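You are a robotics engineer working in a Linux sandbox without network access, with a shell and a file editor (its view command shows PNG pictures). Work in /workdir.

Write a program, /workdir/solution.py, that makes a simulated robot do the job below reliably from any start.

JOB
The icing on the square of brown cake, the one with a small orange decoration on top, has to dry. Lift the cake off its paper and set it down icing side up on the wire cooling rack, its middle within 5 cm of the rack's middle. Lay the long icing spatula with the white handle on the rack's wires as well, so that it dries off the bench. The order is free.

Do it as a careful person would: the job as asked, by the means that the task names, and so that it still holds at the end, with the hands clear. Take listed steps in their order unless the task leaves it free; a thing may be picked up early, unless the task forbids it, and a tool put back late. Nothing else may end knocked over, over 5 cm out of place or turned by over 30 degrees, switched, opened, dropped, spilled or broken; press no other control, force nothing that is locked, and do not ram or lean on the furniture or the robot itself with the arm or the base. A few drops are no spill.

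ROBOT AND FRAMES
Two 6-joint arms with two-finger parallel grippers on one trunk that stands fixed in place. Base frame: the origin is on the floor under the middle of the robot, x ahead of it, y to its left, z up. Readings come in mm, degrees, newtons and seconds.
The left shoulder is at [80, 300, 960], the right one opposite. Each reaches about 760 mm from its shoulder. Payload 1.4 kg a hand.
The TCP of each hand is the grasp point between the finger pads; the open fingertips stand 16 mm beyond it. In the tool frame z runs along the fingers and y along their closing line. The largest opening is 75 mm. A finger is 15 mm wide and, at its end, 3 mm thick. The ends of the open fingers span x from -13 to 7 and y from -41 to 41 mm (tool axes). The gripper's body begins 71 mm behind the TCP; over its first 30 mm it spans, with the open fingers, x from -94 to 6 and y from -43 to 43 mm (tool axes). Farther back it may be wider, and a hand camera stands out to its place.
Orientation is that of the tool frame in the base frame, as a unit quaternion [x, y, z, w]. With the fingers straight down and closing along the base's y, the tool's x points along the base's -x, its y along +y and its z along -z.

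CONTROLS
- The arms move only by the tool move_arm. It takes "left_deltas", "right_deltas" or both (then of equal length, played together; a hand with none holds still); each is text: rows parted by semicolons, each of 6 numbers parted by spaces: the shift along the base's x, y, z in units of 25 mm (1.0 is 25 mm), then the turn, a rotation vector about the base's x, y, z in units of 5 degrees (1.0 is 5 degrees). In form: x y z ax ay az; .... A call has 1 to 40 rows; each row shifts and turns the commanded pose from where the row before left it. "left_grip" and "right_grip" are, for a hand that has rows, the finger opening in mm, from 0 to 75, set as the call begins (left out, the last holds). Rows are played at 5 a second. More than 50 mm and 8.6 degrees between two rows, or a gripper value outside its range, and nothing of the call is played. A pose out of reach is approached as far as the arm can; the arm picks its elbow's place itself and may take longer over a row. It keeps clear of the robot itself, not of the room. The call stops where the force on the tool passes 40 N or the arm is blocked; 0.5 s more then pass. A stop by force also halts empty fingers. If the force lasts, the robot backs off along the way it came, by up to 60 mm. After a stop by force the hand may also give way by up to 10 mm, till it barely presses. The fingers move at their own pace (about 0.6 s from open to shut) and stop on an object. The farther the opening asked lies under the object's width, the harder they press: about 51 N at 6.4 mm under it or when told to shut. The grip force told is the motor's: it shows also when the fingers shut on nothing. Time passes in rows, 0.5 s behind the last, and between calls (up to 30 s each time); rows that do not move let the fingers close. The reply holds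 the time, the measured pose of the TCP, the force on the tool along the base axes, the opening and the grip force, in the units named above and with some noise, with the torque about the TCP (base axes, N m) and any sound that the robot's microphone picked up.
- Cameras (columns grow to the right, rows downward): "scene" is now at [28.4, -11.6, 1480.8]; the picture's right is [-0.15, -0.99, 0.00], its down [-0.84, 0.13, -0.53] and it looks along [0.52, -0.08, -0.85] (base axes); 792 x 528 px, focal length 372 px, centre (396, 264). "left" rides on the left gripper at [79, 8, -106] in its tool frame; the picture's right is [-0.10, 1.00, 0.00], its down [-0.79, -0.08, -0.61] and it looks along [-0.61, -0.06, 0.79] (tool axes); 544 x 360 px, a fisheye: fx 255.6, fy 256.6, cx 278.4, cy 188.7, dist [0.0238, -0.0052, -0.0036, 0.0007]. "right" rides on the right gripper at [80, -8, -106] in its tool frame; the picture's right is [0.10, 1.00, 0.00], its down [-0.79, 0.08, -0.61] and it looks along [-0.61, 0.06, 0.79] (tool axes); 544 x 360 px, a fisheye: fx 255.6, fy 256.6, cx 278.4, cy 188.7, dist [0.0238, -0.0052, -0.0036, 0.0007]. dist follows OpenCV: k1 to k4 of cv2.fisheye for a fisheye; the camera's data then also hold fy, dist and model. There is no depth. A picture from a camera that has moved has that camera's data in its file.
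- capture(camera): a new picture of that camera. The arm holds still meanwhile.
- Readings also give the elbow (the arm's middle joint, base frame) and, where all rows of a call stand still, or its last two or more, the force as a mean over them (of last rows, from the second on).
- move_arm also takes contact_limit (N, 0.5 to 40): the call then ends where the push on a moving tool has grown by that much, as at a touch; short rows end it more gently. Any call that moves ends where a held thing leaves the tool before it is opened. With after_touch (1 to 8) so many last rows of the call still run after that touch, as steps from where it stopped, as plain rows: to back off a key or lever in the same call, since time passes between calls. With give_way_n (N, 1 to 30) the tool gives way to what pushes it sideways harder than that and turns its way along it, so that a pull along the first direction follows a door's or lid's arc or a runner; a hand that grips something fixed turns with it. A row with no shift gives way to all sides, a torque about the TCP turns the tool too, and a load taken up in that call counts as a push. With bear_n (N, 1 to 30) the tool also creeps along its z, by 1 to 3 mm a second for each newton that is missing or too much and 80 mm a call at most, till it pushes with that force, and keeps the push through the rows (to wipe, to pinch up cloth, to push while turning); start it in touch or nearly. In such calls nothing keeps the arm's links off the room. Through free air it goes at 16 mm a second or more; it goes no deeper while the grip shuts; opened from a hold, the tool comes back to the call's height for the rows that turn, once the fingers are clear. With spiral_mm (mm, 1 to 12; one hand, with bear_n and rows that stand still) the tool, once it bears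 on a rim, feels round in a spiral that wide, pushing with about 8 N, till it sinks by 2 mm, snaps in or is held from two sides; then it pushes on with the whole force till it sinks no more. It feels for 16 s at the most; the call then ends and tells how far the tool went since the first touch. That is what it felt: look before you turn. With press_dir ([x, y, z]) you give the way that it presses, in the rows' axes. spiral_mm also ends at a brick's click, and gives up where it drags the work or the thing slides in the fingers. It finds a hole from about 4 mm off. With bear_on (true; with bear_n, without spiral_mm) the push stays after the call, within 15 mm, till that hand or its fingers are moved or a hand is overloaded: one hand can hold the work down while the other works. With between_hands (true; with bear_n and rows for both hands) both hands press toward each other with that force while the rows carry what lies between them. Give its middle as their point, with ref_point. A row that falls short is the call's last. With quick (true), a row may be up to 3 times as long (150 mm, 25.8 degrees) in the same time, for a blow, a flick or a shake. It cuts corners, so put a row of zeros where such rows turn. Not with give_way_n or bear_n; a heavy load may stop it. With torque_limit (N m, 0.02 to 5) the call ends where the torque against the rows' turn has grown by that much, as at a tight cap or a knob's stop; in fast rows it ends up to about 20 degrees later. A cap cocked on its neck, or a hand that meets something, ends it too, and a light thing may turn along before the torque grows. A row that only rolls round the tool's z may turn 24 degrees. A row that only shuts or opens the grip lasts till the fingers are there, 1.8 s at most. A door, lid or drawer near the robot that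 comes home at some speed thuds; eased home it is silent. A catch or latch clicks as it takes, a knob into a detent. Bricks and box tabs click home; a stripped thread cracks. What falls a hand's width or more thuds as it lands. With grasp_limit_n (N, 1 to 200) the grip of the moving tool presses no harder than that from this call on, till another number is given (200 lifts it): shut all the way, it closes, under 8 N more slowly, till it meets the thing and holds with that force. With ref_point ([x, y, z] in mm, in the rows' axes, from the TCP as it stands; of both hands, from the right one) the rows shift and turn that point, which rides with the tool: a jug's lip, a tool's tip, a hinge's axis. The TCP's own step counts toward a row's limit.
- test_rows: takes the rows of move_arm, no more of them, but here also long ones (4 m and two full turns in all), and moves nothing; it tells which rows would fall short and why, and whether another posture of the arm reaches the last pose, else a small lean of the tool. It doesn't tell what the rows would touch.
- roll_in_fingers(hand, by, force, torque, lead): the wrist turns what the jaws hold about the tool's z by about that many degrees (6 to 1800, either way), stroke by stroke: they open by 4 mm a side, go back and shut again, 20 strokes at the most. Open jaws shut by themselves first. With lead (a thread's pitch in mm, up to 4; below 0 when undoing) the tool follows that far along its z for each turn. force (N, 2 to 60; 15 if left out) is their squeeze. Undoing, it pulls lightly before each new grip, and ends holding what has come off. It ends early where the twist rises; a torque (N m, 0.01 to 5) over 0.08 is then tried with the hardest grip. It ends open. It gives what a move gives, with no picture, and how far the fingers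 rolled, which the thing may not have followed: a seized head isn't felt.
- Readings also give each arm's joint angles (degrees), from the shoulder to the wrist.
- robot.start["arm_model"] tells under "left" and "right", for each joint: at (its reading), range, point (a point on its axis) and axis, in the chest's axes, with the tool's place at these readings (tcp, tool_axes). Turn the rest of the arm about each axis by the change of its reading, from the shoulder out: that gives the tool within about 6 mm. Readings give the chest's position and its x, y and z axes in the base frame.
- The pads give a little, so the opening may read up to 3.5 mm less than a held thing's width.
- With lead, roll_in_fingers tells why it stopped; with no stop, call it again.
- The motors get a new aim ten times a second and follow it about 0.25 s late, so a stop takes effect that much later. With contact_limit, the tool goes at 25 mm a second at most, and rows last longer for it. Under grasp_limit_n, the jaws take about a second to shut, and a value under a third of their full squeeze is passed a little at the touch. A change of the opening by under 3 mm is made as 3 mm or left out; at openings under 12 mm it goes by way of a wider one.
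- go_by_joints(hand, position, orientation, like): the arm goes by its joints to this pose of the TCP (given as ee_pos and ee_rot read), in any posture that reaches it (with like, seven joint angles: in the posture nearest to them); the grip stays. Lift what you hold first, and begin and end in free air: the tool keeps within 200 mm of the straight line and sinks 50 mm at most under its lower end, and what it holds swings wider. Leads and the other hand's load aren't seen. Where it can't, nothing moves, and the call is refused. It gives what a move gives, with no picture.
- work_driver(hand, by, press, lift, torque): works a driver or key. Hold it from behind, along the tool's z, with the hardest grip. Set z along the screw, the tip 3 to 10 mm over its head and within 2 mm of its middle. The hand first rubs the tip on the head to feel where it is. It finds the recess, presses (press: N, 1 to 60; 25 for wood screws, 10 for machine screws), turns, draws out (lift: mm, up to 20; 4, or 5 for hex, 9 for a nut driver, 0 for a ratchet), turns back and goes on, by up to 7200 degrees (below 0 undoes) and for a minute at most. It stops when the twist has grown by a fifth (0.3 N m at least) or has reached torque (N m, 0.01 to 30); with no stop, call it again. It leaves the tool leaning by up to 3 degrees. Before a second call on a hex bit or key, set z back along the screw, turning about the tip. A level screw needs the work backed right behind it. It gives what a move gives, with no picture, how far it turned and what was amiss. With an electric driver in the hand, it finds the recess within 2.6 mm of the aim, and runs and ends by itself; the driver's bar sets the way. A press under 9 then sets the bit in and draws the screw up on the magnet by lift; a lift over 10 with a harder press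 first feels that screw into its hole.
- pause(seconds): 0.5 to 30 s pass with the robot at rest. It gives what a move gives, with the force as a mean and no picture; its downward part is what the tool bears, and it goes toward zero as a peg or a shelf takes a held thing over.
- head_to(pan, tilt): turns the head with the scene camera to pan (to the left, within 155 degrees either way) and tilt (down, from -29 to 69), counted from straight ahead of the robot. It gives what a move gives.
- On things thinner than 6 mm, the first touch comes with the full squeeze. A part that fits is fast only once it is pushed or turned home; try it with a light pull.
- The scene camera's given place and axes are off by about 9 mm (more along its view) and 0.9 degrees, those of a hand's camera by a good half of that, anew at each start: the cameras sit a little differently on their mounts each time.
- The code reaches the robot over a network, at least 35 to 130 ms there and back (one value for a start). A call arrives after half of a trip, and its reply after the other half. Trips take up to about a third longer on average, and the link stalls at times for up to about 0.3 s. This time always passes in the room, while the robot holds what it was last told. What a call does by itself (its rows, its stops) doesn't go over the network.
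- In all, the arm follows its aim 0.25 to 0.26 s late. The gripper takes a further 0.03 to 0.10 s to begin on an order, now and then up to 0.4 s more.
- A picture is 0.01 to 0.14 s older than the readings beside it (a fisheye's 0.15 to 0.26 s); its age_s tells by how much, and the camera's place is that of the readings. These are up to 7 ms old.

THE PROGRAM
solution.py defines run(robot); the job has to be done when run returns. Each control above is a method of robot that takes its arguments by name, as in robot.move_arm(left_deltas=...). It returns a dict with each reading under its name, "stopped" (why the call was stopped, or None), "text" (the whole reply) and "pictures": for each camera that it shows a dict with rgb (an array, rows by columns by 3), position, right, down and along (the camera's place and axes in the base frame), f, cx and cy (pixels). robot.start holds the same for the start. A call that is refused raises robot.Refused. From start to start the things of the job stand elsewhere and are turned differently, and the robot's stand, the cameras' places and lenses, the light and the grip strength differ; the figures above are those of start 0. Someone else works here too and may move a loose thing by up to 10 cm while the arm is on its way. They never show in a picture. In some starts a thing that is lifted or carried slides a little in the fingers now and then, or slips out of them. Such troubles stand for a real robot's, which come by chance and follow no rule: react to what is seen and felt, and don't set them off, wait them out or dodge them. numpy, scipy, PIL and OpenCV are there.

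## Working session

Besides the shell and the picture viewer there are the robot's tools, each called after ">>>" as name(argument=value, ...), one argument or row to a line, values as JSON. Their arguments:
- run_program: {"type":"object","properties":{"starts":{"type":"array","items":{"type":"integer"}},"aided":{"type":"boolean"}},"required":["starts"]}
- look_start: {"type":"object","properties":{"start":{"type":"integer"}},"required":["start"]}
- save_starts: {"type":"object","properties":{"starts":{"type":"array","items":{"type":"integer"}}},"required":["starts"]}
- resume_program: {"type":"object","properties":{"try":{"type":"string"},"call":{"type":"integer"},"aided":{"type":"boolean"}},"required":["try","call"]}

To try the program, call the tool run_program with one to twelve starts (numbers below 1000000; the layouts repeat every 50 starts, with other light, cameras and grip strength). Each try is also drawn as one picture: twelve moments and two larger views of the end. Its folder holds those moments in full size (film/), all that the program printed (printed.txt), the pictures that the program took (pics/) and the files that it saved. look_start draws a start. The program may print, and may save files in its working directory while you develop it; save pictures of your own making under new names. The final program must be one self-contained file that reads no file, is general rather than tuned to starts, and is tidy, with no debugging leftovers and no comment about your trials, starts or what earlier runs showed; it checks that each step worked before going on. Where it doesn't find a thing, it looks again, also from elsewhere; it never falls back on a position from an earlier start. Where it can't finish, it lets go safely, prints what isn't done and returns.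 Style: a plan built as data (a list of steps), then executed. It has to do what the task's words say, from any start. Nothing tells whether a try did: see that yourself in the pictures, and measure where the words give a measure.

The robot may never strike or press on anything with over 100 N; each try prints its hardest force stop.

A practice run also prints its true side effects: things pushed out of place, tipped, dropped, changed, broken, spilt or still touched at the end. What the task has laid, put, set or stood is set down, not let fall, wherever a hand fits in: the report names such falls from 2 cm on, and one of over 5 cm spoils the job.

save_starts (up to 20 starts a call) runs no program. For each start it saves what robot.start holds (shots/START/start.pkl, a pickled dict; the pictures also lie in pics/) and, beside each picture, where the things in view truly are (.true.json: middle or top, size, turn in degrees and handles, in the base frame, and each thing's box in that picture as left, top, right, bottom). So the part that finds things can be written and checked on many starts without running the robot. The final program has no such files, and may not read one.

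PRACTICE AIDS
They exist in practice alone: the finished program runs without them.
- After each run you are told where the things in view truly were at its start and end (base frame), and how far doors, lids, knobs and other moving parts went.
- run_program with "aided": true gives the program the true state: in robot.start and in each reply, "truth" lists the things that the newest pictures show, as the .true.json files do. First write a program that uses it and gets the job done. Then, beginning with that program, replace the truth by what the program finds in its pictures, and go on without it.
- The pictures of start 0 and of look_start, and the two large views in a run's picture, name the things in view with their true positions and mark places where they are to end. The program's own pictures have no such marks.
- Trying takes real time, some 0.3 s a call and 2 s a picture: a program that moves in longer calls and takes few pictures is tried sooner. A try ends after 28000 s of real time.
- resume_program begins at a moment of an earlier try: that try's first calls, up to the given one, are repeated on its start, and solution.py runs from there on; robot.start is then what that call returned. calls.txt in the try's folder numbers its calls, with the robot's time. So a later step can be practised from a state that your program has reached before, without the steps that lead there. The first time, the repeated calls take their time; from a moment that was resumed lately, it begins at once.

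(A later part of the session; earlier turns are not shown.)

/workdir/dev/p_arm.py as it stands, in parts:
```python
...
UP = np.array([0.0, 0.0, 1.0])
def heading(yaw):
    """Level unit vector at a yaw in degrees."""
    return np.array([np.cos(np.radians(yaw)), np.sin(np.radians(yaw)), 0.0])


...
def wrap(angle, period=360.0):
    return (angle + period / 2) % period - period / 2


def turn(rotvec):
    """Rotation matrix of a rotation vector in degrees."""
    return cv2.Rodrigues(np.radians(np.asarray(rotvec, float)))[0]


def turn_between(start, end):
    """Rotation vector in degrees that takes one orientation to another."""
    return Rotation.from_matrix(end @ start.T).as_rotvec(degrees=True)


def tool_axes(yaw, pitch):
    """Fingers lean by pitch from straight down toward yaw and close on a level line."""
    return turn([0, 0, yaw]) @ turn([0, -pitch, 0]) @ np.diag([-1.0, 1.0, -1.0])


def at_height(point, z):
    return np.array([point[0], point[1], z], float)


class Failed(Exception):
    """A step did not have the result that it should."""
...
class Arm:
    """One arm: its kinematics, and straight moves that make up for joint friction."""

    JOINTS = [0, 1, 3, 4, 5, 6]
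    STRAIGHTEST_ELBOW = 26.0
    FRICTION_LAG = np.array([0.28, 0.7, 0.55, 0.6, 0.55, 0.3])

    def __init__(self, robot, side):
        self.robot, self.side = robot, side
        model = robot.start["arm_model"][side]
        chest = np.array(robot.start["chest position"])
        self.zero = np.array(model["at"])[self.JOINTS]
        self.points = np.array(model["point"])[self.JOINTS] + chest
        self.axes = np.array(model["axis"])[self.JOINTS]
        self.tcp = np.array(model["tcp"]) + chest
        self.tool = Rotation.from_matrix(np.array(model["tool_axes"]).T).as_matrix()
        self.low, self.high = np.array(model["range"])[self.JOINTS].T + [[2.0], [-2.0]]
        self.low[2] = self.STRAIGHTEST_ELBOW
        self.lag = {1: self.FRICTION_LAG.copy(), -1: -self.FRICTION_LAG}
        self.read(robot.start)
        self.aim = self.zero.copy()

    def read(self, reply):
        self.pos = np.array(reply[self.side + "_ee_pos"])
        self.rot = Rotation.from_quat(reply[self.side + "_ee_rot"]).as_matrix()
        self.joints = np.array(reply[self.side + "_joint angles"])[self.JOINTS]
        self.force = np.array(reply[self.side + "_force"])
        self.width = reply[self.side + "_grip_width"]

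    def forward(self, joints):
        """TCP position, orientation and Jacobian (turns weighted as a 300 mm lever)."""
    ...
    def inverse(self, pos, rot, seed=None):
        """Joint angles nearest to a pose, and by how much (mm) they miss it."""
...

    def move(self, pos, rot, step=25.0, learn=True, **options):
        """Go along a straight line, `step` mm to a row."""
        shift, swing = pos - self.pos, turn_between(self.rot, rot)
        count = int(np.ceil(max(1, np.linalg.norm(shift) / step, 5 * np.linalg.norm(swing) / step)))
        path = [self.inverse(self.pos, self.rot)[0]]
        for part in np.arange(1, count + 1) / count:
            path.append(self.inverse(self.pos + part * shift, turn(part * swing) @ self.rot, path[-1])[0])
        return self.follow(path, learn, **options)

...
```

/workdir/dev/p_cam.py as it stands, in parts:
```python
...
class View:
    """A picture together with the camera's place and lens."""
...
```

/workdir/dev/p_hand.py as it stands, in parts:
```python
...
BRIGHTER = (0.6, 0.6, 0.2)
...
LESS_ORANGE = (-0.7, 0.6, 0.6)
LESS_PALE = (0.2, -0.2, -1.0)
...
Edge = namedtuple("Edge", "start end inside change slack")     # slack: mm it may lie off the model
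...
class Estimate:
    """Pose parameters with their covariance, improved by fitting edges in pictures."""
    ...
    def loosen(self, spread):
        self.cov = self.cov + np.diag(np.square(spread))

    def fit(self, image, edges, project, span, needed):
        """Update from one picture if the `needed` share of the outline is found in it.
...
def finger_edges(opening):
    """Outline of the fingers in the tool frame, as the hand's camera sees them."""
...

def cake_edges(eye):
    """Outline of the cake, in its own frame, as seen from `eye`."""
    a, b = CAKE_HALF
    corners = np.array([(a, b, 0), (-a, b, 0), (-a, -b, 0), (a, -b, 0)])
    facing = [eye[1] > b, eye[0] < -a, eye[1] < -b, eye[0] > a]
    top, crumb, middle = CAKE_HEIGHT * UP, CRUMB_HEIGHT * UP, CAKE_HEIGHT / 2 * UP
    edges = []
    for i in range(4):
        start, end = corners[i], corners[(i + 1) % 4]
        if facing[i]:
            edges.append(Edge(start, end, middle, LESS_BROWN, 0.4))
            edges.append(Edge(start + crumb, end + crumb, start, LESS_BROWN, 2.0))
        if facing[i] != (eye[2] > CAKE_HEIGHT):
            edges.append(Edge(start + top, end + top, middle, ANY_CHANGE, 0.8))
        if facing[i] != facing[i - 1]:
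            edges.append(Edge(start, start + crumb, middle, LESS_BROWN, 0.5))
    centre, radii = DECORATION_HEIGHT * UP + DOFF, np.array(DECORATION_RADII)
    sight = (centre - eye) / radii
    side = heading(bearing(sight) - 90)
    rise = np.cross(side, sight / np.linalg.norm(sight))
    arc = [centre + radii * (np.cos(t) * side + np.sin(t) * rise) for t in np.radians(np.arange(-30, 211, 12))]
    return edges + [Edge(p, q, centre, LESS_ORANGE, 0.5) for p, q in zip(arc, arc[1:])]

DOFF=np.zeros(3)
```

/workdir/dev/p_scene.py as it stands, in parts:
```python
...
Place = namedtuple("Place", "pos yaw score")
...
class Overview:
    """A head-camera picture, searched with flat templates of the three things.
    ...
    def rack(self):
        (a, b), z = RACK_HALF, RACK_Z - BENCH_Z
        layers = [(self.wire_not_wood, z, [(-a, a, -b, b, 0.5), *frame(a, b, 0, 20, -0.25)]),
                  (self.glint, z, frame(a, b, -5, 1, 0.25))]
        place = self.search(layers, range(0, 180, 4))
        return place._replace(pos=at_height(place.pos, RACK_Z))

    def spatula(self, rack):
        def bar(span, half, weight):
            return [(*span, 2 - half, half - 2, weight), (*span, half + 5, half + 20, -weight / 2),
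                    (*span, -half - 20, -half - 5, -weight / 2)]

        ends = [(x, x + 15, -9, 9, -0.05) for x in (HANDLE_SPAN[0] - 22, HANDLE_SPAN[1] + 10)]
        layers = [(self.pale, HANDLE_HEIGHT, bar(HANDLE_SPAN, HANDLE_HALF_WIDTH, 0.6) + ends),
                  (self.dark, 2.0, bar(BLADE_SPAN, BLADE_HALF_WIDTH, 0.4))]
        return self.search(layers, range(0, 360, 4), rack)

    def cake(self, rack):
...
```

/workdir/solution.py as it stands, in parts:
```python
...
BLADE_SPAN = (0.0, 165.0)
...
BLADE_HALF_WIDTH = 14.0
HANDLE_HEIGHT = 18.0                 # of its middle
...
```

```bash
cd /workdir; cat > dev/head.py <<'E'
"""Set the iced cake on the middle of the cooling rack and lay the spatula beside it.

The head camera finds the things and checks the results. Each hand's camera,
calibrated on its own fingers, guides the last centimetres. PLAN, at the end of
the file, lists the steps; run() executes them.
"""
import re
from collections import namedtuple
from itertools import product

import cv2
import numpy as np
from scipy.spatial.transform import Rotation

# The workplace and its things, in mm.
BENCH_Z = 900.0
RACK_Z = BENCH_Z + 18.0
RACK_HALF = (200.0, 130.0)
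CAKE_HALF = (38.0, 33.5)
CAKE_HEIGHT = 43.0
CRUMB_HEIGHT = 33.5                  # the brown part, under the icing
DECORATION_HEIGHT = 53.0             # of its middle
DECORATION_RADII = (16.0, 16.0, 10.0)
SPATULA_HALF = (165.0, 14.0)
HANDLE_SPAN = (-165.0, -38.0)        # along the spatula, from the blade's heel toward its tip
HANDLE_HEIGHTS = (12.0, 23.0)        # of its outline at these two ends
HANDLE_HALF_WIDTH = 13.0
BLADE_TIP_HEIGHT = 13.0

# The hands, in mm and newtons.
OPEN = 75.0
CAMERA_IN_TOOL = np.array([80.0, 0.0, -106.0])
CAMERA_CLEARANCE = 25.0              # from the camera's middle to what lies under it
CAKE_SQUEEZE = 5.0
SPATULA_SQUEEZE = 40.0
LIFT = 48.0                          # carrying height over the bench
E
python3 - <<'E'
s=open('/workdir/dev/p_arm.py').read()
s=s[:s.index("    def move(self")]
s=s.replace("np.array([0.28, 0.7, 0.55, 0.6, 0.55, 0.3])","np.array([0.17, 0.62, 0.5, 0.36, 0.28, 0.24])     # degrees a joint trails its aim")
s=s.replace("        self.lag = {1: self.FRICTION_LAG.copy(), -1: -self.FRICTION_LAG}\n","").replace("""        self.force = np.array(reply[self.side + "_force"])\n""","")
s+='''    def reaches(self, *poses):
        """Whether all these poses lie within the joints' ranges, with a little to spare."""
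        for pos, rot in poses:
            joints, miss = self.inverse(pos, rot, self.MID_POSTURE)
            if miss > 0.5 or np.any(joints < self.low + 3) or np.any(joints > self.high - 3):
                return False
        return True

    def move(self, pos, rot, step=25.0, **options):
        """Go along a straight line, `step` mm to a row, each joint's aim leading it by its lag."""
        shift, swing = pos - self.pos, turn_between(self.rot, rot)
        count = int(np.ceil(max(1, np.linalg.norm(shift) / step, 6 * np.linalg.norm(swing) / step)))
        joints = self.inverse(self.pos, self.rot)[0]
        lead, aims = self.aim - joints, []
        for part in np.arange(1, count + 1) / count:
            ahead, miss = self.inverse(self.pos + part * shift, turn(part * swing) @ self.rot, joints)
            if miss > 25:
                raise Failed(f"the way is out of the {self.side} arm's reach")
            change, joints = ahead - joints, ahead
            moving = np.clip(np.abs(change) / (0.2 * self.FRICTION_LAG), 0, 1) ** 2
            lead = lead + moving * (np.sign(change) * self.FRICTION_LAG - lead)
            aims.append(joints + lead)
        self.play(aims, **options)

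    def settle(self, pos, rot, step=15.0, within=4.0, **options):
        """Move, then correct until the readings show the hand there."""
        self.move(pos, rot, step, **options)
        trim = np.zeros(3)
        for _ in range(4):
            if np.linalg.norm(pos - self.pos) < within:
                break
            trim += np.clip(0.4 * (pos - self.pos), -3, 3)
            self.move(pos + trim, rot, 5.0)

    def relax(self):
        """Aim at where the arm is, so that it presses on nothing."""
        self.play([self.inverse(self.pos, self.rot)[0]])

    def grip(self, opening, squeeze=200.0):
        """Set the fingers and wait until they stand still."""
        self.play([], still=5, grip=opening, grasp_limit_n=squeeze)
        for _ in range(5):
            before = self.width
            self.play([], still=2)
            if abs(self.width - before) < 0.6:
                break

    def play(self, aims, still=1, grip=None, **options):
        """Send joint aims as rows of tool motion, and keep track of the aim that is left."""
        poses = [self.forward(self.aim)[:2]]
        for aim in aims:
            (start, axes), (end, end_axes, _) = poses[-1], self.forward(aim)
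            swing = turn_between(axes, end_axes)
            count = int(max(np.linalg.norm(end - start) / 45, np.linalg.norm(swing) / 8)) + 1
            poses += [(start + part * (end - start), turn(part * swing) @ axes)
                      for part in np.arange(1, count + 1) / count]
        poses += poses[-1:] * still
        rows = [np.r_[(b[0] - a[0]) / 25, turn_between(a[1], b[1]) / 5] for a, b in zip(poses, poses[1:])]
        if grip is not None:
            options[self.side + "_grip"] = grip
        for first in range(0, len(rows), 40):
            options[self.side + "_deltas"] = "; ".join(" ".join(f"{v:.4f}" for v in row)
                                                       for row in rows[first:first + 40])
            reply = self.robot.move_arm(**options)
            self.read(reply)
            if reply["stopped"]:
                self.aim = self.inverse(self.pos, self.rot)[0]
                self.aim_is_known = False
                raise Failed(reply["stopped"])
        self.aim = aims[-1] if aims else self.aim

    def park(self):
        """Rise, then go to the side, out of the head camera's view of the bench."""
        outward = 1 if self.side == "left" else -1
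        pos, rot = np.array([240.0, 460.0 * outward, 1050.0]), tool_axes(35 * outward, 15)
        if self.pos[2] < BENCH_Z + 100:
            self.move(*self.forward(self.inverse(at_height(self.pos, BENCH_Z + 125), self.rot)[0])[:2])
        if np.linalg.norm(self.pos - pos) > 30:
            self.move(pos, rot, 35.0, grip=OPEN)
        if not self.aim_is_known:
            self.aim, self.aim_is_known = self.inverse(pos, rot)[0], True
            self.read(self.robot.go_by_joints(hand=self.side, position=pos.tolist(),
                                              orientation=Rotation.from_matrix(rot).as_quat().tolist(),
                                              like=np.insert(self.aim, 2, 0.0).tolist()))
'''
s=s.replace("    STRAIGHTEST_ELBOW = 26.0\n","    STRAIGHTEST_ELBOW = 24.0\n    MID_POSTURE = np.array([0.0, 30.0, 80.0, 20.0, 90.0, 0.0])\n").replace("        self.aim = self.zero.copy()\n","        self.aim, self.aim_is_known = self.zero.copy(), True\n")
open('/workdir/dev/p_arm.py','w').write(s)

s=open('/workdir/dev/p_scene.py').read()
s=s.replace("(self.pale, HANDLE_HEIGHT, bar","(self.pale, np.mean(HANDLE_HEIGHTS) - 3, bar").replace("(self.dark, 2.0, bar(BLADE_SPAN, BLADE_HALF_WIDTH, 0.4))","(self.dark, BLADE_TIP_HEIGHT / 2, bar((0, SPATULA_HALF[0]), SPATULA_HALF[1], 0.4))")
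s+='''

class Head:
    """The head camera, whose mounting error is learnt from what the hands measure."""

    GAZES = [(0, 46), (-20, 52), (20, 52), (0, 62), (0, 34)]
    MOUNT_SPREAD = np.array([6.0, 6.0, 9.0, 0.7, 0.7, 0.7])

    def __init__(self, robot):
        self.robot, self.gaze = robot, None
        self.mount, self.cov = np.zeros(6), np.diag(self.MOUNT_SPREAD ** 2)

    def view(self, picture, mount):
        view = View(picture)
        view.position += mount[:3] @ view.axes
        view.axes = turn(mount[3:]) @ view.axes
        return view

    def overviews(self):
        """Yield a new picture for each gaze in turn, for as long as the caller asks."""
        for gaze in self.GAZES:
            if gaze != self.gaze:
                self.robot.head_to(pan=gaze[0], tilt=gaze[1])
                self.gaze = gaze
            self.picture = self.robot.capture(camera="scene")["pictures"]["scene"]
            yield Overview(self.view(self.picture, self.mount))

    def learn(self, seen, measured):
        """Take in that a point which the head put at `seen` is at `measured` for a hand."""
        measured = at_height(measured, seen[2])
        now = self.view(self.picture, self.mount)
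        slopes = np.array([self.view(self.picture, self.mount + nudge).project(measured) - now.project(measured)
                           for nudge in 0.1 * np.eye(6)]).T / 0.1
        surprise = now.project(seen) - now.project(measured)
        weight = np.linalg.inv(slopes @ self.cov @ slopes.T + 2.0 ** 2 * np.eye(2))
        if surprise @ weight @ surprise < 4.0 ** 2:
            gain = self.cov @ slopes.T @ weight
            self.mount, self.cov = self.mount + gain @ surprise, self.cov - gain @ slopes @ self.cov
'''
open('/workdir/dev/p_scene.py','w').write(s)

s=open('/workdir/dev/p_hand.py').read()
s=s.replace("\nDOFF=np.zeros(3)\n","").replace("def cake_edges(eye):","def cake_edges(eye):").replace(" + DOFF","")
s=s.replace("return edges + [Edge(p, q, centre, LESS_ORANGE, 0.5)","return edges + [Edge(p, q, centre, LESS_ORANGE, 4.0)")
s+='''

def spatula_edges(eye):
    """Outline of the spatula, in its own frame, as seen from above."""
    (rear, front), (low, high), (tip, half) = HANDLE_SPAN, HANDLE_HEIGHTS, SPATULA_HALF
    handle, blade = ((rear + front) / 2, 0, (low + high) / 2), (tip / 2, 0, BLADE_TIP_HEIGHT / 2)
    edges = [Edge((front, -9, high + 4), (front, 9, high + 4), handle, LESS_PALE, 1.0),
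             Edge((tip, -7, BLADE_TIP_HEIGHT), (tip, 7, BLADE_TIP_HEIGHT), blade, BRIGHTER, 1.0)]
    for sign in (1, -1):
        edges += [Edge((rear, sign * HANDLE_HALF_WIDTH, low), (front, sign * HANDLE_HALF_WIDTH, high),
                       handle, LESS_PALE, 1.2),
                  Edge((15, sign * half, 1), (tip - 15, sign * half, BLADE_TIP_HEIGHT - 1), blade, BRIGHTER, 0.4)]
    return edges


class Hand(Arm):
    """An arm with the camera on its gripper."""

    mount_shift = None

    def view(self):
        """A new picture, its camera placed in the tool frame by where the fingers appear."""
        view = View(self.robot.capture(camera=self.side)["pictures"][self.side])
        view.position, view.axes = (view.position - self.pos) @ self.rot, view.axes @ self.rot
        if self.mount_shift is None:
            shift = Estimate(np.zeros(3), [4.0, 4.0, 4.0])
            if not shift.fit(view.rgb, lambda _: finger_edges(self.width),
                             lambda params, points: view.project(points + params), 26, 0.55):
                raise Failed(f"the {self.side} camera does not show the fingers")
            self.mount_shift = shift.mean
        view.position = view.position - self.mount_shift
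        return view


class Sighting(Estimate):
    """Where a thing is for one hand.

    The parameters are its position, its lean and yaw, and the turn by which the
    tool's true axes differ from the arm's readings.
    """

    DRIFT = [1.5, 1.5, 1.5, 0.1, 0.1, 0.3, 0.4, 0.4, 0.4]

    def __init__(self, hand, edges, place, lean=0.3):
        super().__init__([*place.pos, 0, 0, place.yaw, 0, 0, 0], [20, 20, 10, lean, lean, 2.5, 3, 3, 3])
        self.hand, self.edges = hand, edges

    @staticmethod
    def axes(params):
        return turn([0, 0, params[5]]) @ turn([params[3], params[4], 0])

    @property
    def place(self):
        return Place(self.mean[:3], self.mean[5], 1.0)

    def look(self, span, needed=0.6):
        """Take a picture and fit the thing within `span` pixels of where it is expected."""
        hand, view = self.hand, self.hand.view()

        def project(params, points):
            return view.project((points @ self.axes(params).T + params[:3] - hand.pos) @ hand.rot @ turn(params[6:]))

        def edges(params):
            eye = hand.pos + hand.rot @ turn(params[6:]) @ view.position
            return self.edges((eye - params[:3]) @ self.axes(params))

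        self.loosen(self.DRIFT)
        return self.fit(view.rgb, edges, project, span, needed)

    def tool_pose(self, grip, back=0.0, up=0.0):
        """The readings at which the hand truly has this grip, or stands back from it."""
        axes = self.axes(self.mean)
        pos = self.mean[:3] + axes @ (grip.at - back * heading(grip.yaw)) + up * UP
        return pos, axes @ tool_axes(grip.yaw, grip.pitch) @ turn(self.mean[6:]).T
'''
open('/workdir/dev/p_hand.py','w').write(s)
E
sed -i '/^import re$/d' dev/head.py
cat > dev/x_phys.py <<'E'
Grip = namedtuple("Grip", "at yaw pitch")
np.set_printoptions(precision=1, suppress=True, linewidth=200)
def tr(robot):
    r=robot.capture(camera='right'); t=[t for t in r['truth'] if t['name']=='pumpkin cake'][0]; return t['centre'],t['top_z']
def run(robot):
    L=Hand(robot,'left'); A=Hand(robot,'right'); H=Head(robot)
    L.park(); A.park()
    o=next(H.overviews()); rack=o.rack(); cake=o.cake(rack)
    A.move(np.array([560.,0,1010]),tool_axes(55,60),35)
    s=Sighting(L,cake_edges,cake._replace(yaw=wrap(cake.yaw,180)))
    def best():
        c=[]
        for pitch in range(45,63):
            h=max(26,CAMERA_CLEARANCE-(tool_axes(0,pitch)@CAMERA_IN_TOOL)[2])
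            for x in range(-6,-40,-2):
                g=Grip(np.array([x,0,h]),0,pitch)
                if L.reaches(s.tool_pose(g)): c.append((-x+1.0*h+.1*pitch,g)); break
        return min(c,key=lambda k:k[0])[1]
    g=best(); print(g)
    L.settle(*s.tool_pose(g,140,70),step=30); print(s.look(60),s.mean,s.share)
    L.settle(*s.tool_pose(g,85,35)); print(s.look(16),s.mean,s.share)
    g=best(); print(g)
    for i in range(5):
        L.settle(*s.tool_pose(g,60+g.at[0],2),step=8); ok=s.look(10); e=L.pos-s.tool_pose(g,60+g.at[0],2)[0]; print(ok,s.mean,round(s.share,2),e)
        if abs(e[1])<1.3 and abs(e[2])<3: break
    L.move(*s.tool_pose(g),step=4); print(s.look(10,0),s.mean,round(s.share,2),L.pos-s.tool_pose(g)[0],L.joints,tr(robot))
    L.grip(0,CAKE_SQUEEZE); print(L.width,tr(robot)); L.view()
    p,R=s.tool_pose(g)
    L.move(*s.tool_pose(g,8,20),step=4); print(L.pos-p,L.width,tr(robot)); L.view()
    L.settle(*s.tool_pose(g,25,48),step=6); print(L.pos-p,L.width,tr(robot)); L.view()
    for i in range(2):
        robot.pause(seconds=8); L.play([]); print(L.pos-p,L.width,tr(robot)); L.view()
    for up in (15,10,6,3,0,-3,-6):
        L.move(*s.tool_pose(g,20,up),step=5); print(L.pos-p,L.width,tr(robot)); L.view()
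    L.grip(OPEN); L.move(*s.tool_pose(g,70,60),step=8); L.view(); print(tr(robot))
E
cat dev/head.py dev/p_arm.py dev/p_cam.py dev/p_scene.py dev/p_hand.py dev/x_phys.py > solution.py
```

```text
(no output)
```

>>> run_program(
  starts=[0,8],
  aided=true,
)

```text
start 0: the program crashed; ended at 14 s after 7 calls; force stops 0; side effects: none; picture: runs/008_start0/film.png
truly, at the start (base frame, mm): pumpkin cake middle [773.0, 303.0, 925.0]; cooling rack top [545.0, -27.0, 918.0], turned 136.0 degrees; icing spatula middle [658.0, -335.0, 915.0], turned -10.0 degrees; cooling rack middle [545.0, -27.0, 909.0], turned 136.0 degrees; flour sack middle [455.0, 490.0, 553.0], turned -90.0 degrees; cinnamon roll middle [502.0, 689.0, 929.0]
truly, at the end (base frame, mm): pumpkin cake middle [773.0, 303.0, 925.0]; cooling rack top [545.0, -27.0, 918.0], turned 136.0 degrees; icing spatula middle [658.0, -335.0, 915.0], turned -10.0 degrees; cooling rack middle [545.0, -27.0, 909.0], turned 136.0 degrees; cinnamon roll middle [502.0, 689.0, 929.0]; paper square middle [782.0, 321.0, 901.0], its own corners [[734.0, 408.0, 900.0], [690.0, 289.0, 900.0], [837.0, 228.0, 900.0], [840.0, 368.0, 905.0]], 100% lying open; crumpled rag middle [984.0, -138.0, 916.0], its own corners [[1027.0, -47.0, 901.0], [951.0, -135.0, 901.0], [926.0, -226.0, 901.0], [1080.0, -168.0, 902.0]], 38% lying open
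Traceback (most recent call last):
  File "solution.py", line 621, in run
    g=best(); print(g)
  File "solution.py", line 620, in best
    return min(c,key=lambda k:k[0])[1]
           ~~~^^^^^^^^^^^^^^^^^^^^^
ValueError: min() iterable argument is empty

start 8: the program ran to its end; ended at 81 s after 64 calls; force stops 0; side effects: none; picture: runs/008_start8/film.png
truly, at the start (base frame, mm): pumpkin cake middle [773.0, 403.0, 925.0]; cooling rack top [621.0, 49.0, 918.0], turned 110.0 degrees; icing spatula middle [552.0, -288.0, 915.0], turned -20.0 degrees; cooling rack middle [621.0, 49.0, 909.0], turned 110.0 degrees
truly, at the end (base frame, mm): pumpkin cake middle [754.0, 401.0, 925.0]; cooling rack top [621.0, 49.0, 918.0], turned 110.0 degrees; icing spatula middle [552.0, -288.0, 915.0], turned -20.0 degrees; cooling rack middle [621.0, 49.0, 909.0], turned 110.0 degrees; paper square middle [768.0, 420.0, 901.0], its own corners [[720.0, 508.0, 900.0], [676.0, 389.0, 900.0], [823.0, 327.0, 900.0], [826.0, 467.0, 905.0]], 100% lying open; icing crumb middle [686.0, 601.0, 901.0], turned -10.0 degrees; icing crumb middle [721.0, 622.0, 901.0], turned 0.0 degrees; cinnamon roll middle [665.0, 804.0, 931.0]; crumpled rag middle [984.0, -38.0, 916.0], its own corners [[1027.0, 53.0, 901.0], [951.0, -35.0, 901.0], [926.0, -126.0, 901.0], [1080.0, -68.0, 902.0]], 38% lying open; clear cake box middle [1100.0, 350.0, 918.0], turned -90.0 degrees; cinnamon roll middle [502.0, 789.0, 929.0]; cinnamon roll middle [793.0, 810.0, 933.0]
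Grip(at=array([-6. ,  0. , 43.6]), yaw=0, pitch=61)
True [775.2 400.3 883.9  -0.   -0.   11.2   0.4  -3.    0.7] 0.9739381074905396
True [776.  403.7 885.2   0.   -0.1  11.9  -0.5  -2.9   0.4] 0.9865502715110779
Grip(at=array([-28. ,   0. ,  43.6]), yaw=0, pitch=61)
True [777.  402.9 886.3   0.   -0.1  11.7  -0.3  -3.    0.5] 0.94 [-2.2 -0.4 -1.7]
True [777.1 402.5 886.4   0.   -0.1  11.6  -0.1  -3.    0.5] 0.03 [ -5.2  -0.8 -27.4] [-7.4 72.  23.7 29.7 93.2  2.7] ([773.0, 403.0, 925.0], 963.0)
9.4 ([772.0, 404.0, 923.0], 960.0)
[-2.5 -1.5 35.8] 9.4 ([758.0, 404.0, 924.0], 962.0)
[-23.6  -6.3  46.3] 9.4 ([732.0, 398.0, 943.0], 982.0)
[-23.2  -6.8  47.9] 9.4 ([732.0, 398.0, 944.0], 983.0)
[-23.3  -6.9  49.1] 9.4 ([731.0, 397.0, 945.0], 984.0)
[-22.5  -3.5  16.1] 9.4 ([750.0, 401.0, 925.0], 964.0)
[-20.1  -5.6  14.2] 9.4 ([753.0, 401.0, 925.0], 963.0)
[-18.5  -3.3  13.1] 9.4 ([754.0, 402.0, 925.0], 962.0)
[-17.6  -5.   12.5] 9.4 ([754.0, 402.0, 925.0], 962.0)
[-17.8  -3.3  11. ] 9.4 ([754.0, 401.0, 924.0], 961.0)
[-16.7  -4.7   9.6] 9.4 ([754.0, 402.0, 924.0], 961.0)
[-16.5  -2.7   9.4] 9.4 ([755.0, 402.0, 924.0], 960.0)
([754.0, 401.0, 925.0], 963.0)
```

```bash
cd /workdir && ls dev runs && cat dev/head.py dev/p_arm.py dev/p_cam.py
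```

```text
dev:
base.py
cam.py
head.py
kin.py
lib.py
list.py
m0.png
m1.png
m2.png
m3.png
m4.png
m5.png
mont.py
p_arm.py
p_cam.py
p_hand.py
p_scene.py
t1.py
t10.py
t11.py
t12.py
t2.py
t3.py
t4.py
t5.py
t6.py
t7.py
t8.py
t9.py
v.png
x_collect.py
x_phys.py
x_spat.py
x_util.py

runs:
003_start0
004_start0
005_start1
005_start2
005_start5
005_start6
006_start0
006_start1
006_start10
006_start13
006_start15
006_start17
006_start23
006_start26
006_start3
006_start31
006_start7
006_start8
007_start10
007_start17
007_start8
008_start0
008_start8
"""Set the iced cake on the middle of the cooling rack and lay the spatula beside it.

The head camera finds the things and checks the results. Each hand's camera,
calibrated on its own fingers, guides the last centimetres. PLAN, at the end of
the file, lists the steps; run() executes them.
"""
from collections import namedtuple
from itertools import product

import cv2
import numpy as np
from scipy.spatial.transform import Rotation

# The workplace and its things, in mm.
BENCH_Z = 900.0
RACK_Z = BENCH_Z + 18.0
RACK_HALF = (200.0, 130.0)
CAKE_HALF = (38.0, 33.5)
CAKE_HEIGHT = 43.0
CRUMB_HEIGHT = 33.5                  # the brown part, under the icing
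DECORATION_HEIGHT = 53.0             # of its middle
DECORATION_RADII = (16.0, 16.0, 10.0)
SPATULA_HALF = (165.0, 14.0)
HANDLE_SPAN = (-165.0, -38.0)        # along the spatula, from the blade's heel toward its tip
HANDLE_HEIGHTS = (12.0, 23.0)        # of its outline at these two ends
HANDLE_HALF_WIDTH = 13.0
BLADE_TIP_HEIGHT = 13.0

# The hands, in mm and newtons.
OPEN = 75.0
CAMERA_IN_TOOL = np.array([80.0, 0.0, -106.0])
CAMERA_CLEARANCE = 25.0              # from the camera's middle to what lies under it
CAKE_SQUEEZE = 5.0
SPATULA_SQUEEZE = 40.0
LIFT = 48.0                          # carrying height over the bench
# ---------------------------------------------------------------- geometry

UP = np.array([0.0, 0.0, 1.0])


def heading(yaw):
    """Level unit vector at a yaw in degrees."""
    return np.array([np.cos(np.radians(yaw)), np.sin(np.radians(yaw)), 0.0])


def bearing(vector):
    return np.degrees(np.arctan2(vector[1], vector[0]))


def wrap(angle, period=360.0):
    return (angle + period / 2) % period - period / 2


def turn(rotvec):
    """Rotation matrix of a rotation vector in degrees."""
    return cv2.Rodrigues(np.radians(np.asarray(rotvec, float)))[0]


def turn_between(start, end):
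    """Rotation vector in degrees that takes one orientation to another."""
    return Rotation.from_matrix(end @ start.T).as_rotvec(degrees=True)


def tool_axes(yaw, pitch):
    """Fingers lean by pitch from straight down toward yaw and close on a level line."""
    return turn([0, 0, yaw]) @ turn([0, -pitch, 0]) @ np.diag([-1.0, 1.0, -1.0])


def at_height(point, z):
    return np.array([point[0], point[1], z], float)


class Failed(Exception):
    """A step did not have the result that it should."""


# -------------------------------------------------------------------- arms

class Arm:
    """One arm: its kinematics, and straight moves that make up for joint friction."""

    JOINTS = [0, 1, 3, 4, 5, 6]
    STRAIGHTEST_ELBOW = 24.0
    MID_POSTURE = np.array([0.0, 30.0, 80.0, 20.0, 90.0, 0.0])
    FRICTION_LAG = np.array([0.17, 0.62, 0.5, 0.36, 0.28, 0.24])     # degrees a joint trails its aim

    def __init__(self, robot, side):
        self.robot, self.side = robot, side
        model = robot.start["arm_model"][side]
        chest = np.array(robot.start["chest position"])
        self.zero = np.array(model["at"])[self.JOINTS]
        self.points = np.array(model["point"])[self.JOINTS] + chest
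        self.axes = np.array(model["axis"])[self.JOINTS]
        self.tcp = np.array(model["tcp"]) + chest
        self.tool = Rotation.from_matrix(np.array(model["tool_axes"]).T).as_matrix()
        self.low, self.high = np.array(model["range"])[self.JOINTS].T + [[2.0], [-2.0]]
        self.low[2] = self.STRAIGHTEST_ELBOW
        self.read(robot.start)
        self.aim, self.aim_is_known = self.zero.copy(), True

    def read(self, reply):
        self.pos = np.array(reply[self.side + "_ee_pos"])
        self.rot = Rotation.from_quat(reply[self.side + "_ee_rot"]).as_matrix()
        self.joints = np.array(reply[self.side + "_joint angles"])[self.JOINTS]
        self.width = reply[self.side + "_grip_width"]

    def forward(self, joints):
        """TCP position, orientation and Jacobian (turns weighted as a 300 mm lever)."""
        rot, shift, points, axes = np.eye(3), np.zeros(3), [], []
        for point, axis, angle in zip(self.points, self.axes, joints - self.zero):
            points.append(rot @ point + shift)
            axes.append(rot @ axis)
            step = turn(axis * angle)
            shift = shift + rot @ (point - step @ point)
            rot = rot @ step
        pos, axes = rot @ self.tcp + shift, np.array(axes)
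        return pos, rot @ self.tool, np.vstack([np.cross(axes, pos - points).T, 300 * axes.T])

    def inverse(self, pos, rot, seed=None):
        """Joint angles nearest to a pose, and by how much (mm) they miss it."""
        joints = (self.joints if seed is None else seed).copy()
        for _ in range(40):
            here, axes, jacobian = self.forward(joints)
            error = np.r_[pos - here, 300 * np.radians(turn_between(axes, rot))]
            if np.linalg.norm(error) < 0.1:
                break
            step = np.degrees(jacobian.T @ np.linalg.solve(jacobian @ jacobian.T + 30 * np.eye(6), error))
            moved = np.clip(joints + step * min(1.0, 20 / np.abs(step).max()), self.low, self.high)
            if np.abs(moved - joints).max() < 0.005:
                break
            joints = moved
        return joints, np.linalg.norm(error)

    def reaches(self, *poses):
        """Whether all these poses lie within the joints' ranges, with a little to spare."""
        for pos, rot in poses:
            joints, miss = self.inverse(pos, rot, self.MID_POSTURE)
            if miss > 0.5 or np.any(joints < self.low + 3) or np.any(joints > self.high - 3):
                return False
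        return True

    def move(self, pos, rot, step=25.0, **options):
        """Go along a straight line, `step` mm to a row, each joint's aim leading it by its lag."""
        shift, swing = pos - self.pos, turn_between(self.rot, rot)
        count = int(np.ceil(max(1, np.linalg.norm(shift) / step, 6 * np.linalg.norm(swing) / step)))
        joints = self.inverse(self.pos, self.rot)[0]
        lead, aims = self.aim - joints, []
        for part in np.arange(1, count + 1) / count:
            ahead, miss = self.inverse(self.pos + part * shift, turn(part * swing) @ self.rot, joints)
            if miss > 25:
                raise Failed(f"the way is out of the {self.side} arm's reach")
            change, joints = ahead - joints, ahead
            moving = np.clip(np.abs(change) / (0.2 * self.FRICTION_LAG), 0, 1) ** 2
            lead = lead + moving * (np.sign(change) * self.FRICTION_LAG - lead)
            aims.append(joints + lead)
        self.play(aims, **options)

    def settle(self, pos, rot, step=15.0, within=4.0, **options):
        """Move, then correct until the readings show the hand there."""
        self.move(pos, rot, step, **options)
        trim = np.zeros(3)
        for _ in range(4):
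            if np.linalg.norm(pos - self.pos) < within:
                break
            trim += np.clip(0.4 * (pos - self.pos), -3, 3)
            self.move(pos + trim, rot, 5.0)

    def relax(self):
        """Aim at where the arm is, so that it presses on nothing."""
        self.play([self.inverse(self.pos, self.rot)[0]])

    def grip(self, opening, squeeze=200.0):
        """Set the fingers and wait until they stand still."""
        self.play([], still=5, grip=opening, grasp_limit_n=squeeze)
        for _ in range(5):
            before = self.width
            self.play([], still=2)
            if abs(self.width - before) < 0.6:
                break

    def play(self, aims, still=1, grip=None, **options):
        """Send joint aims as rows of tool motion, and keep track of the aim that is left."""
        poses = [self.forward(self.aim)[:2]]
        for aim in aims:
            (start, axes), (end, end_axes, _) = poses[-1], self.forward(aim)
            swing = turn_between(axes, end_axes)
            count = int(max(np.linalg.norm(end - start) / 45, np.linalg.norm(swing) / 8)) + 1
            poses += [(start + part * (end - start), turn(part * swing) @ axes)
                      for part in np.arange(1, count + 1) / count]
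        poses += poses[-1:] * still
        rows = [np.r_[(b[0] - a[0]) / 25, turn_between(a[1], b[1]) / 5] for a, b in zip(poses, poses[1:])]
        if grip is not None:
            options[self.side + "_grip"] = grip
        for first in range(0, len(rows), 40):
            options[self.side + "_deltas"] = "; ".join(" ".join(f"{v:.4f}" for v in row)
                                                       for row in rows[first:first + 40])
            reply = self.robot.move_arm(**options)
            self.read(reply)
            if reply["stopped"]:
                self.aim = self.inverse(self.pos, self.rot)[0]
                self.aim_is_known = False
                raise Failed(reply["stopped"])
        self.aim = aims[-1] if aims else self.aim

    def park(self):
        """Rise, then go to the side, out of the head camera's view of the bench."""
        outward = 1 if self.side == "left" else -1
        pos, rot = np.array([240.0, 460.0 * outward, 1050.0]), tool_axes(35 * outward, 15)
        if self.pos[2] < BENCH_Z + 100:
            self.move(*self.forward(self.inverse(at_height(self.pos, BENCH_Z + 125), self.rot)[0])[:2])
        if np.linalg.norm(self.pos - pos) > 30:
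            self.move(pos, rot, 35.0, grip=OPEN)
        if not self.aim_is_known:
            self.aim, self.aim_is_known = self.inverse(pos, rot)[0], True
            self.read(self.robot.go_by_joints(hand=self.side, position=pos.tolist(),
                                              orientation=Rotation.from_matrix(rot).as_quat().tolist(),
                                              like=np.insert(self.aim, 2, 0.0).tolist()))


# ----------------------------------------------------------------- cameras

class View:
    """A picture together with the camera's place and lens."""

    def __init__(self, picture):
        self.rgb = picture["rgb"].astype(np.float32)
        self.position = np.array(picture["position"], float)
        self.axes = np.array([picture["right"], picture["down"], picture["along"]], float)
        self.focal = np.array([picture["f"], picture.get("fy", picture["f"])])
        self.centre = np.array([picture["cx"], picture["cy"]]) - 0.5
        self.dist = picture["dist"] if picture.get("model") == "fisheye" else None

    def project(self, points):
        local = (np.asarray(points) - self.position) @ self.axes.T
        radius = np.maximum(np.hypot(local[..., 0], local[..., 1]), 1e-9)
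        if self.dist is None:
            scale = 1 / np.maximum(local[..., 2], 1.0)
        else:
            angle = np.arctan2(radius, local[..., 2])
            scale = angle * np.polyval([*self.dist[::-1], 1.0], angle ** 2) / radius
        return self.centre + self.focal * local[..., :2] * scale[..., None]


def sample(image, pixels):
    """Interpolated values of an image at (column, row) places; zero outside it."""
    flat = np.asarray(pixels, np.float32).reshape(-1, pixels.shape[-2], 2)
    values = cv2.remap(image, flat, None, cv2.INTER_LINEAR)
    return values.reshape(pixels.shape[:-1] + image.shape[2:])


def ramp(values, zero, one):
    return np.clip((values - zero) / (one - zero), 0, 1).astype(np.float32)
```

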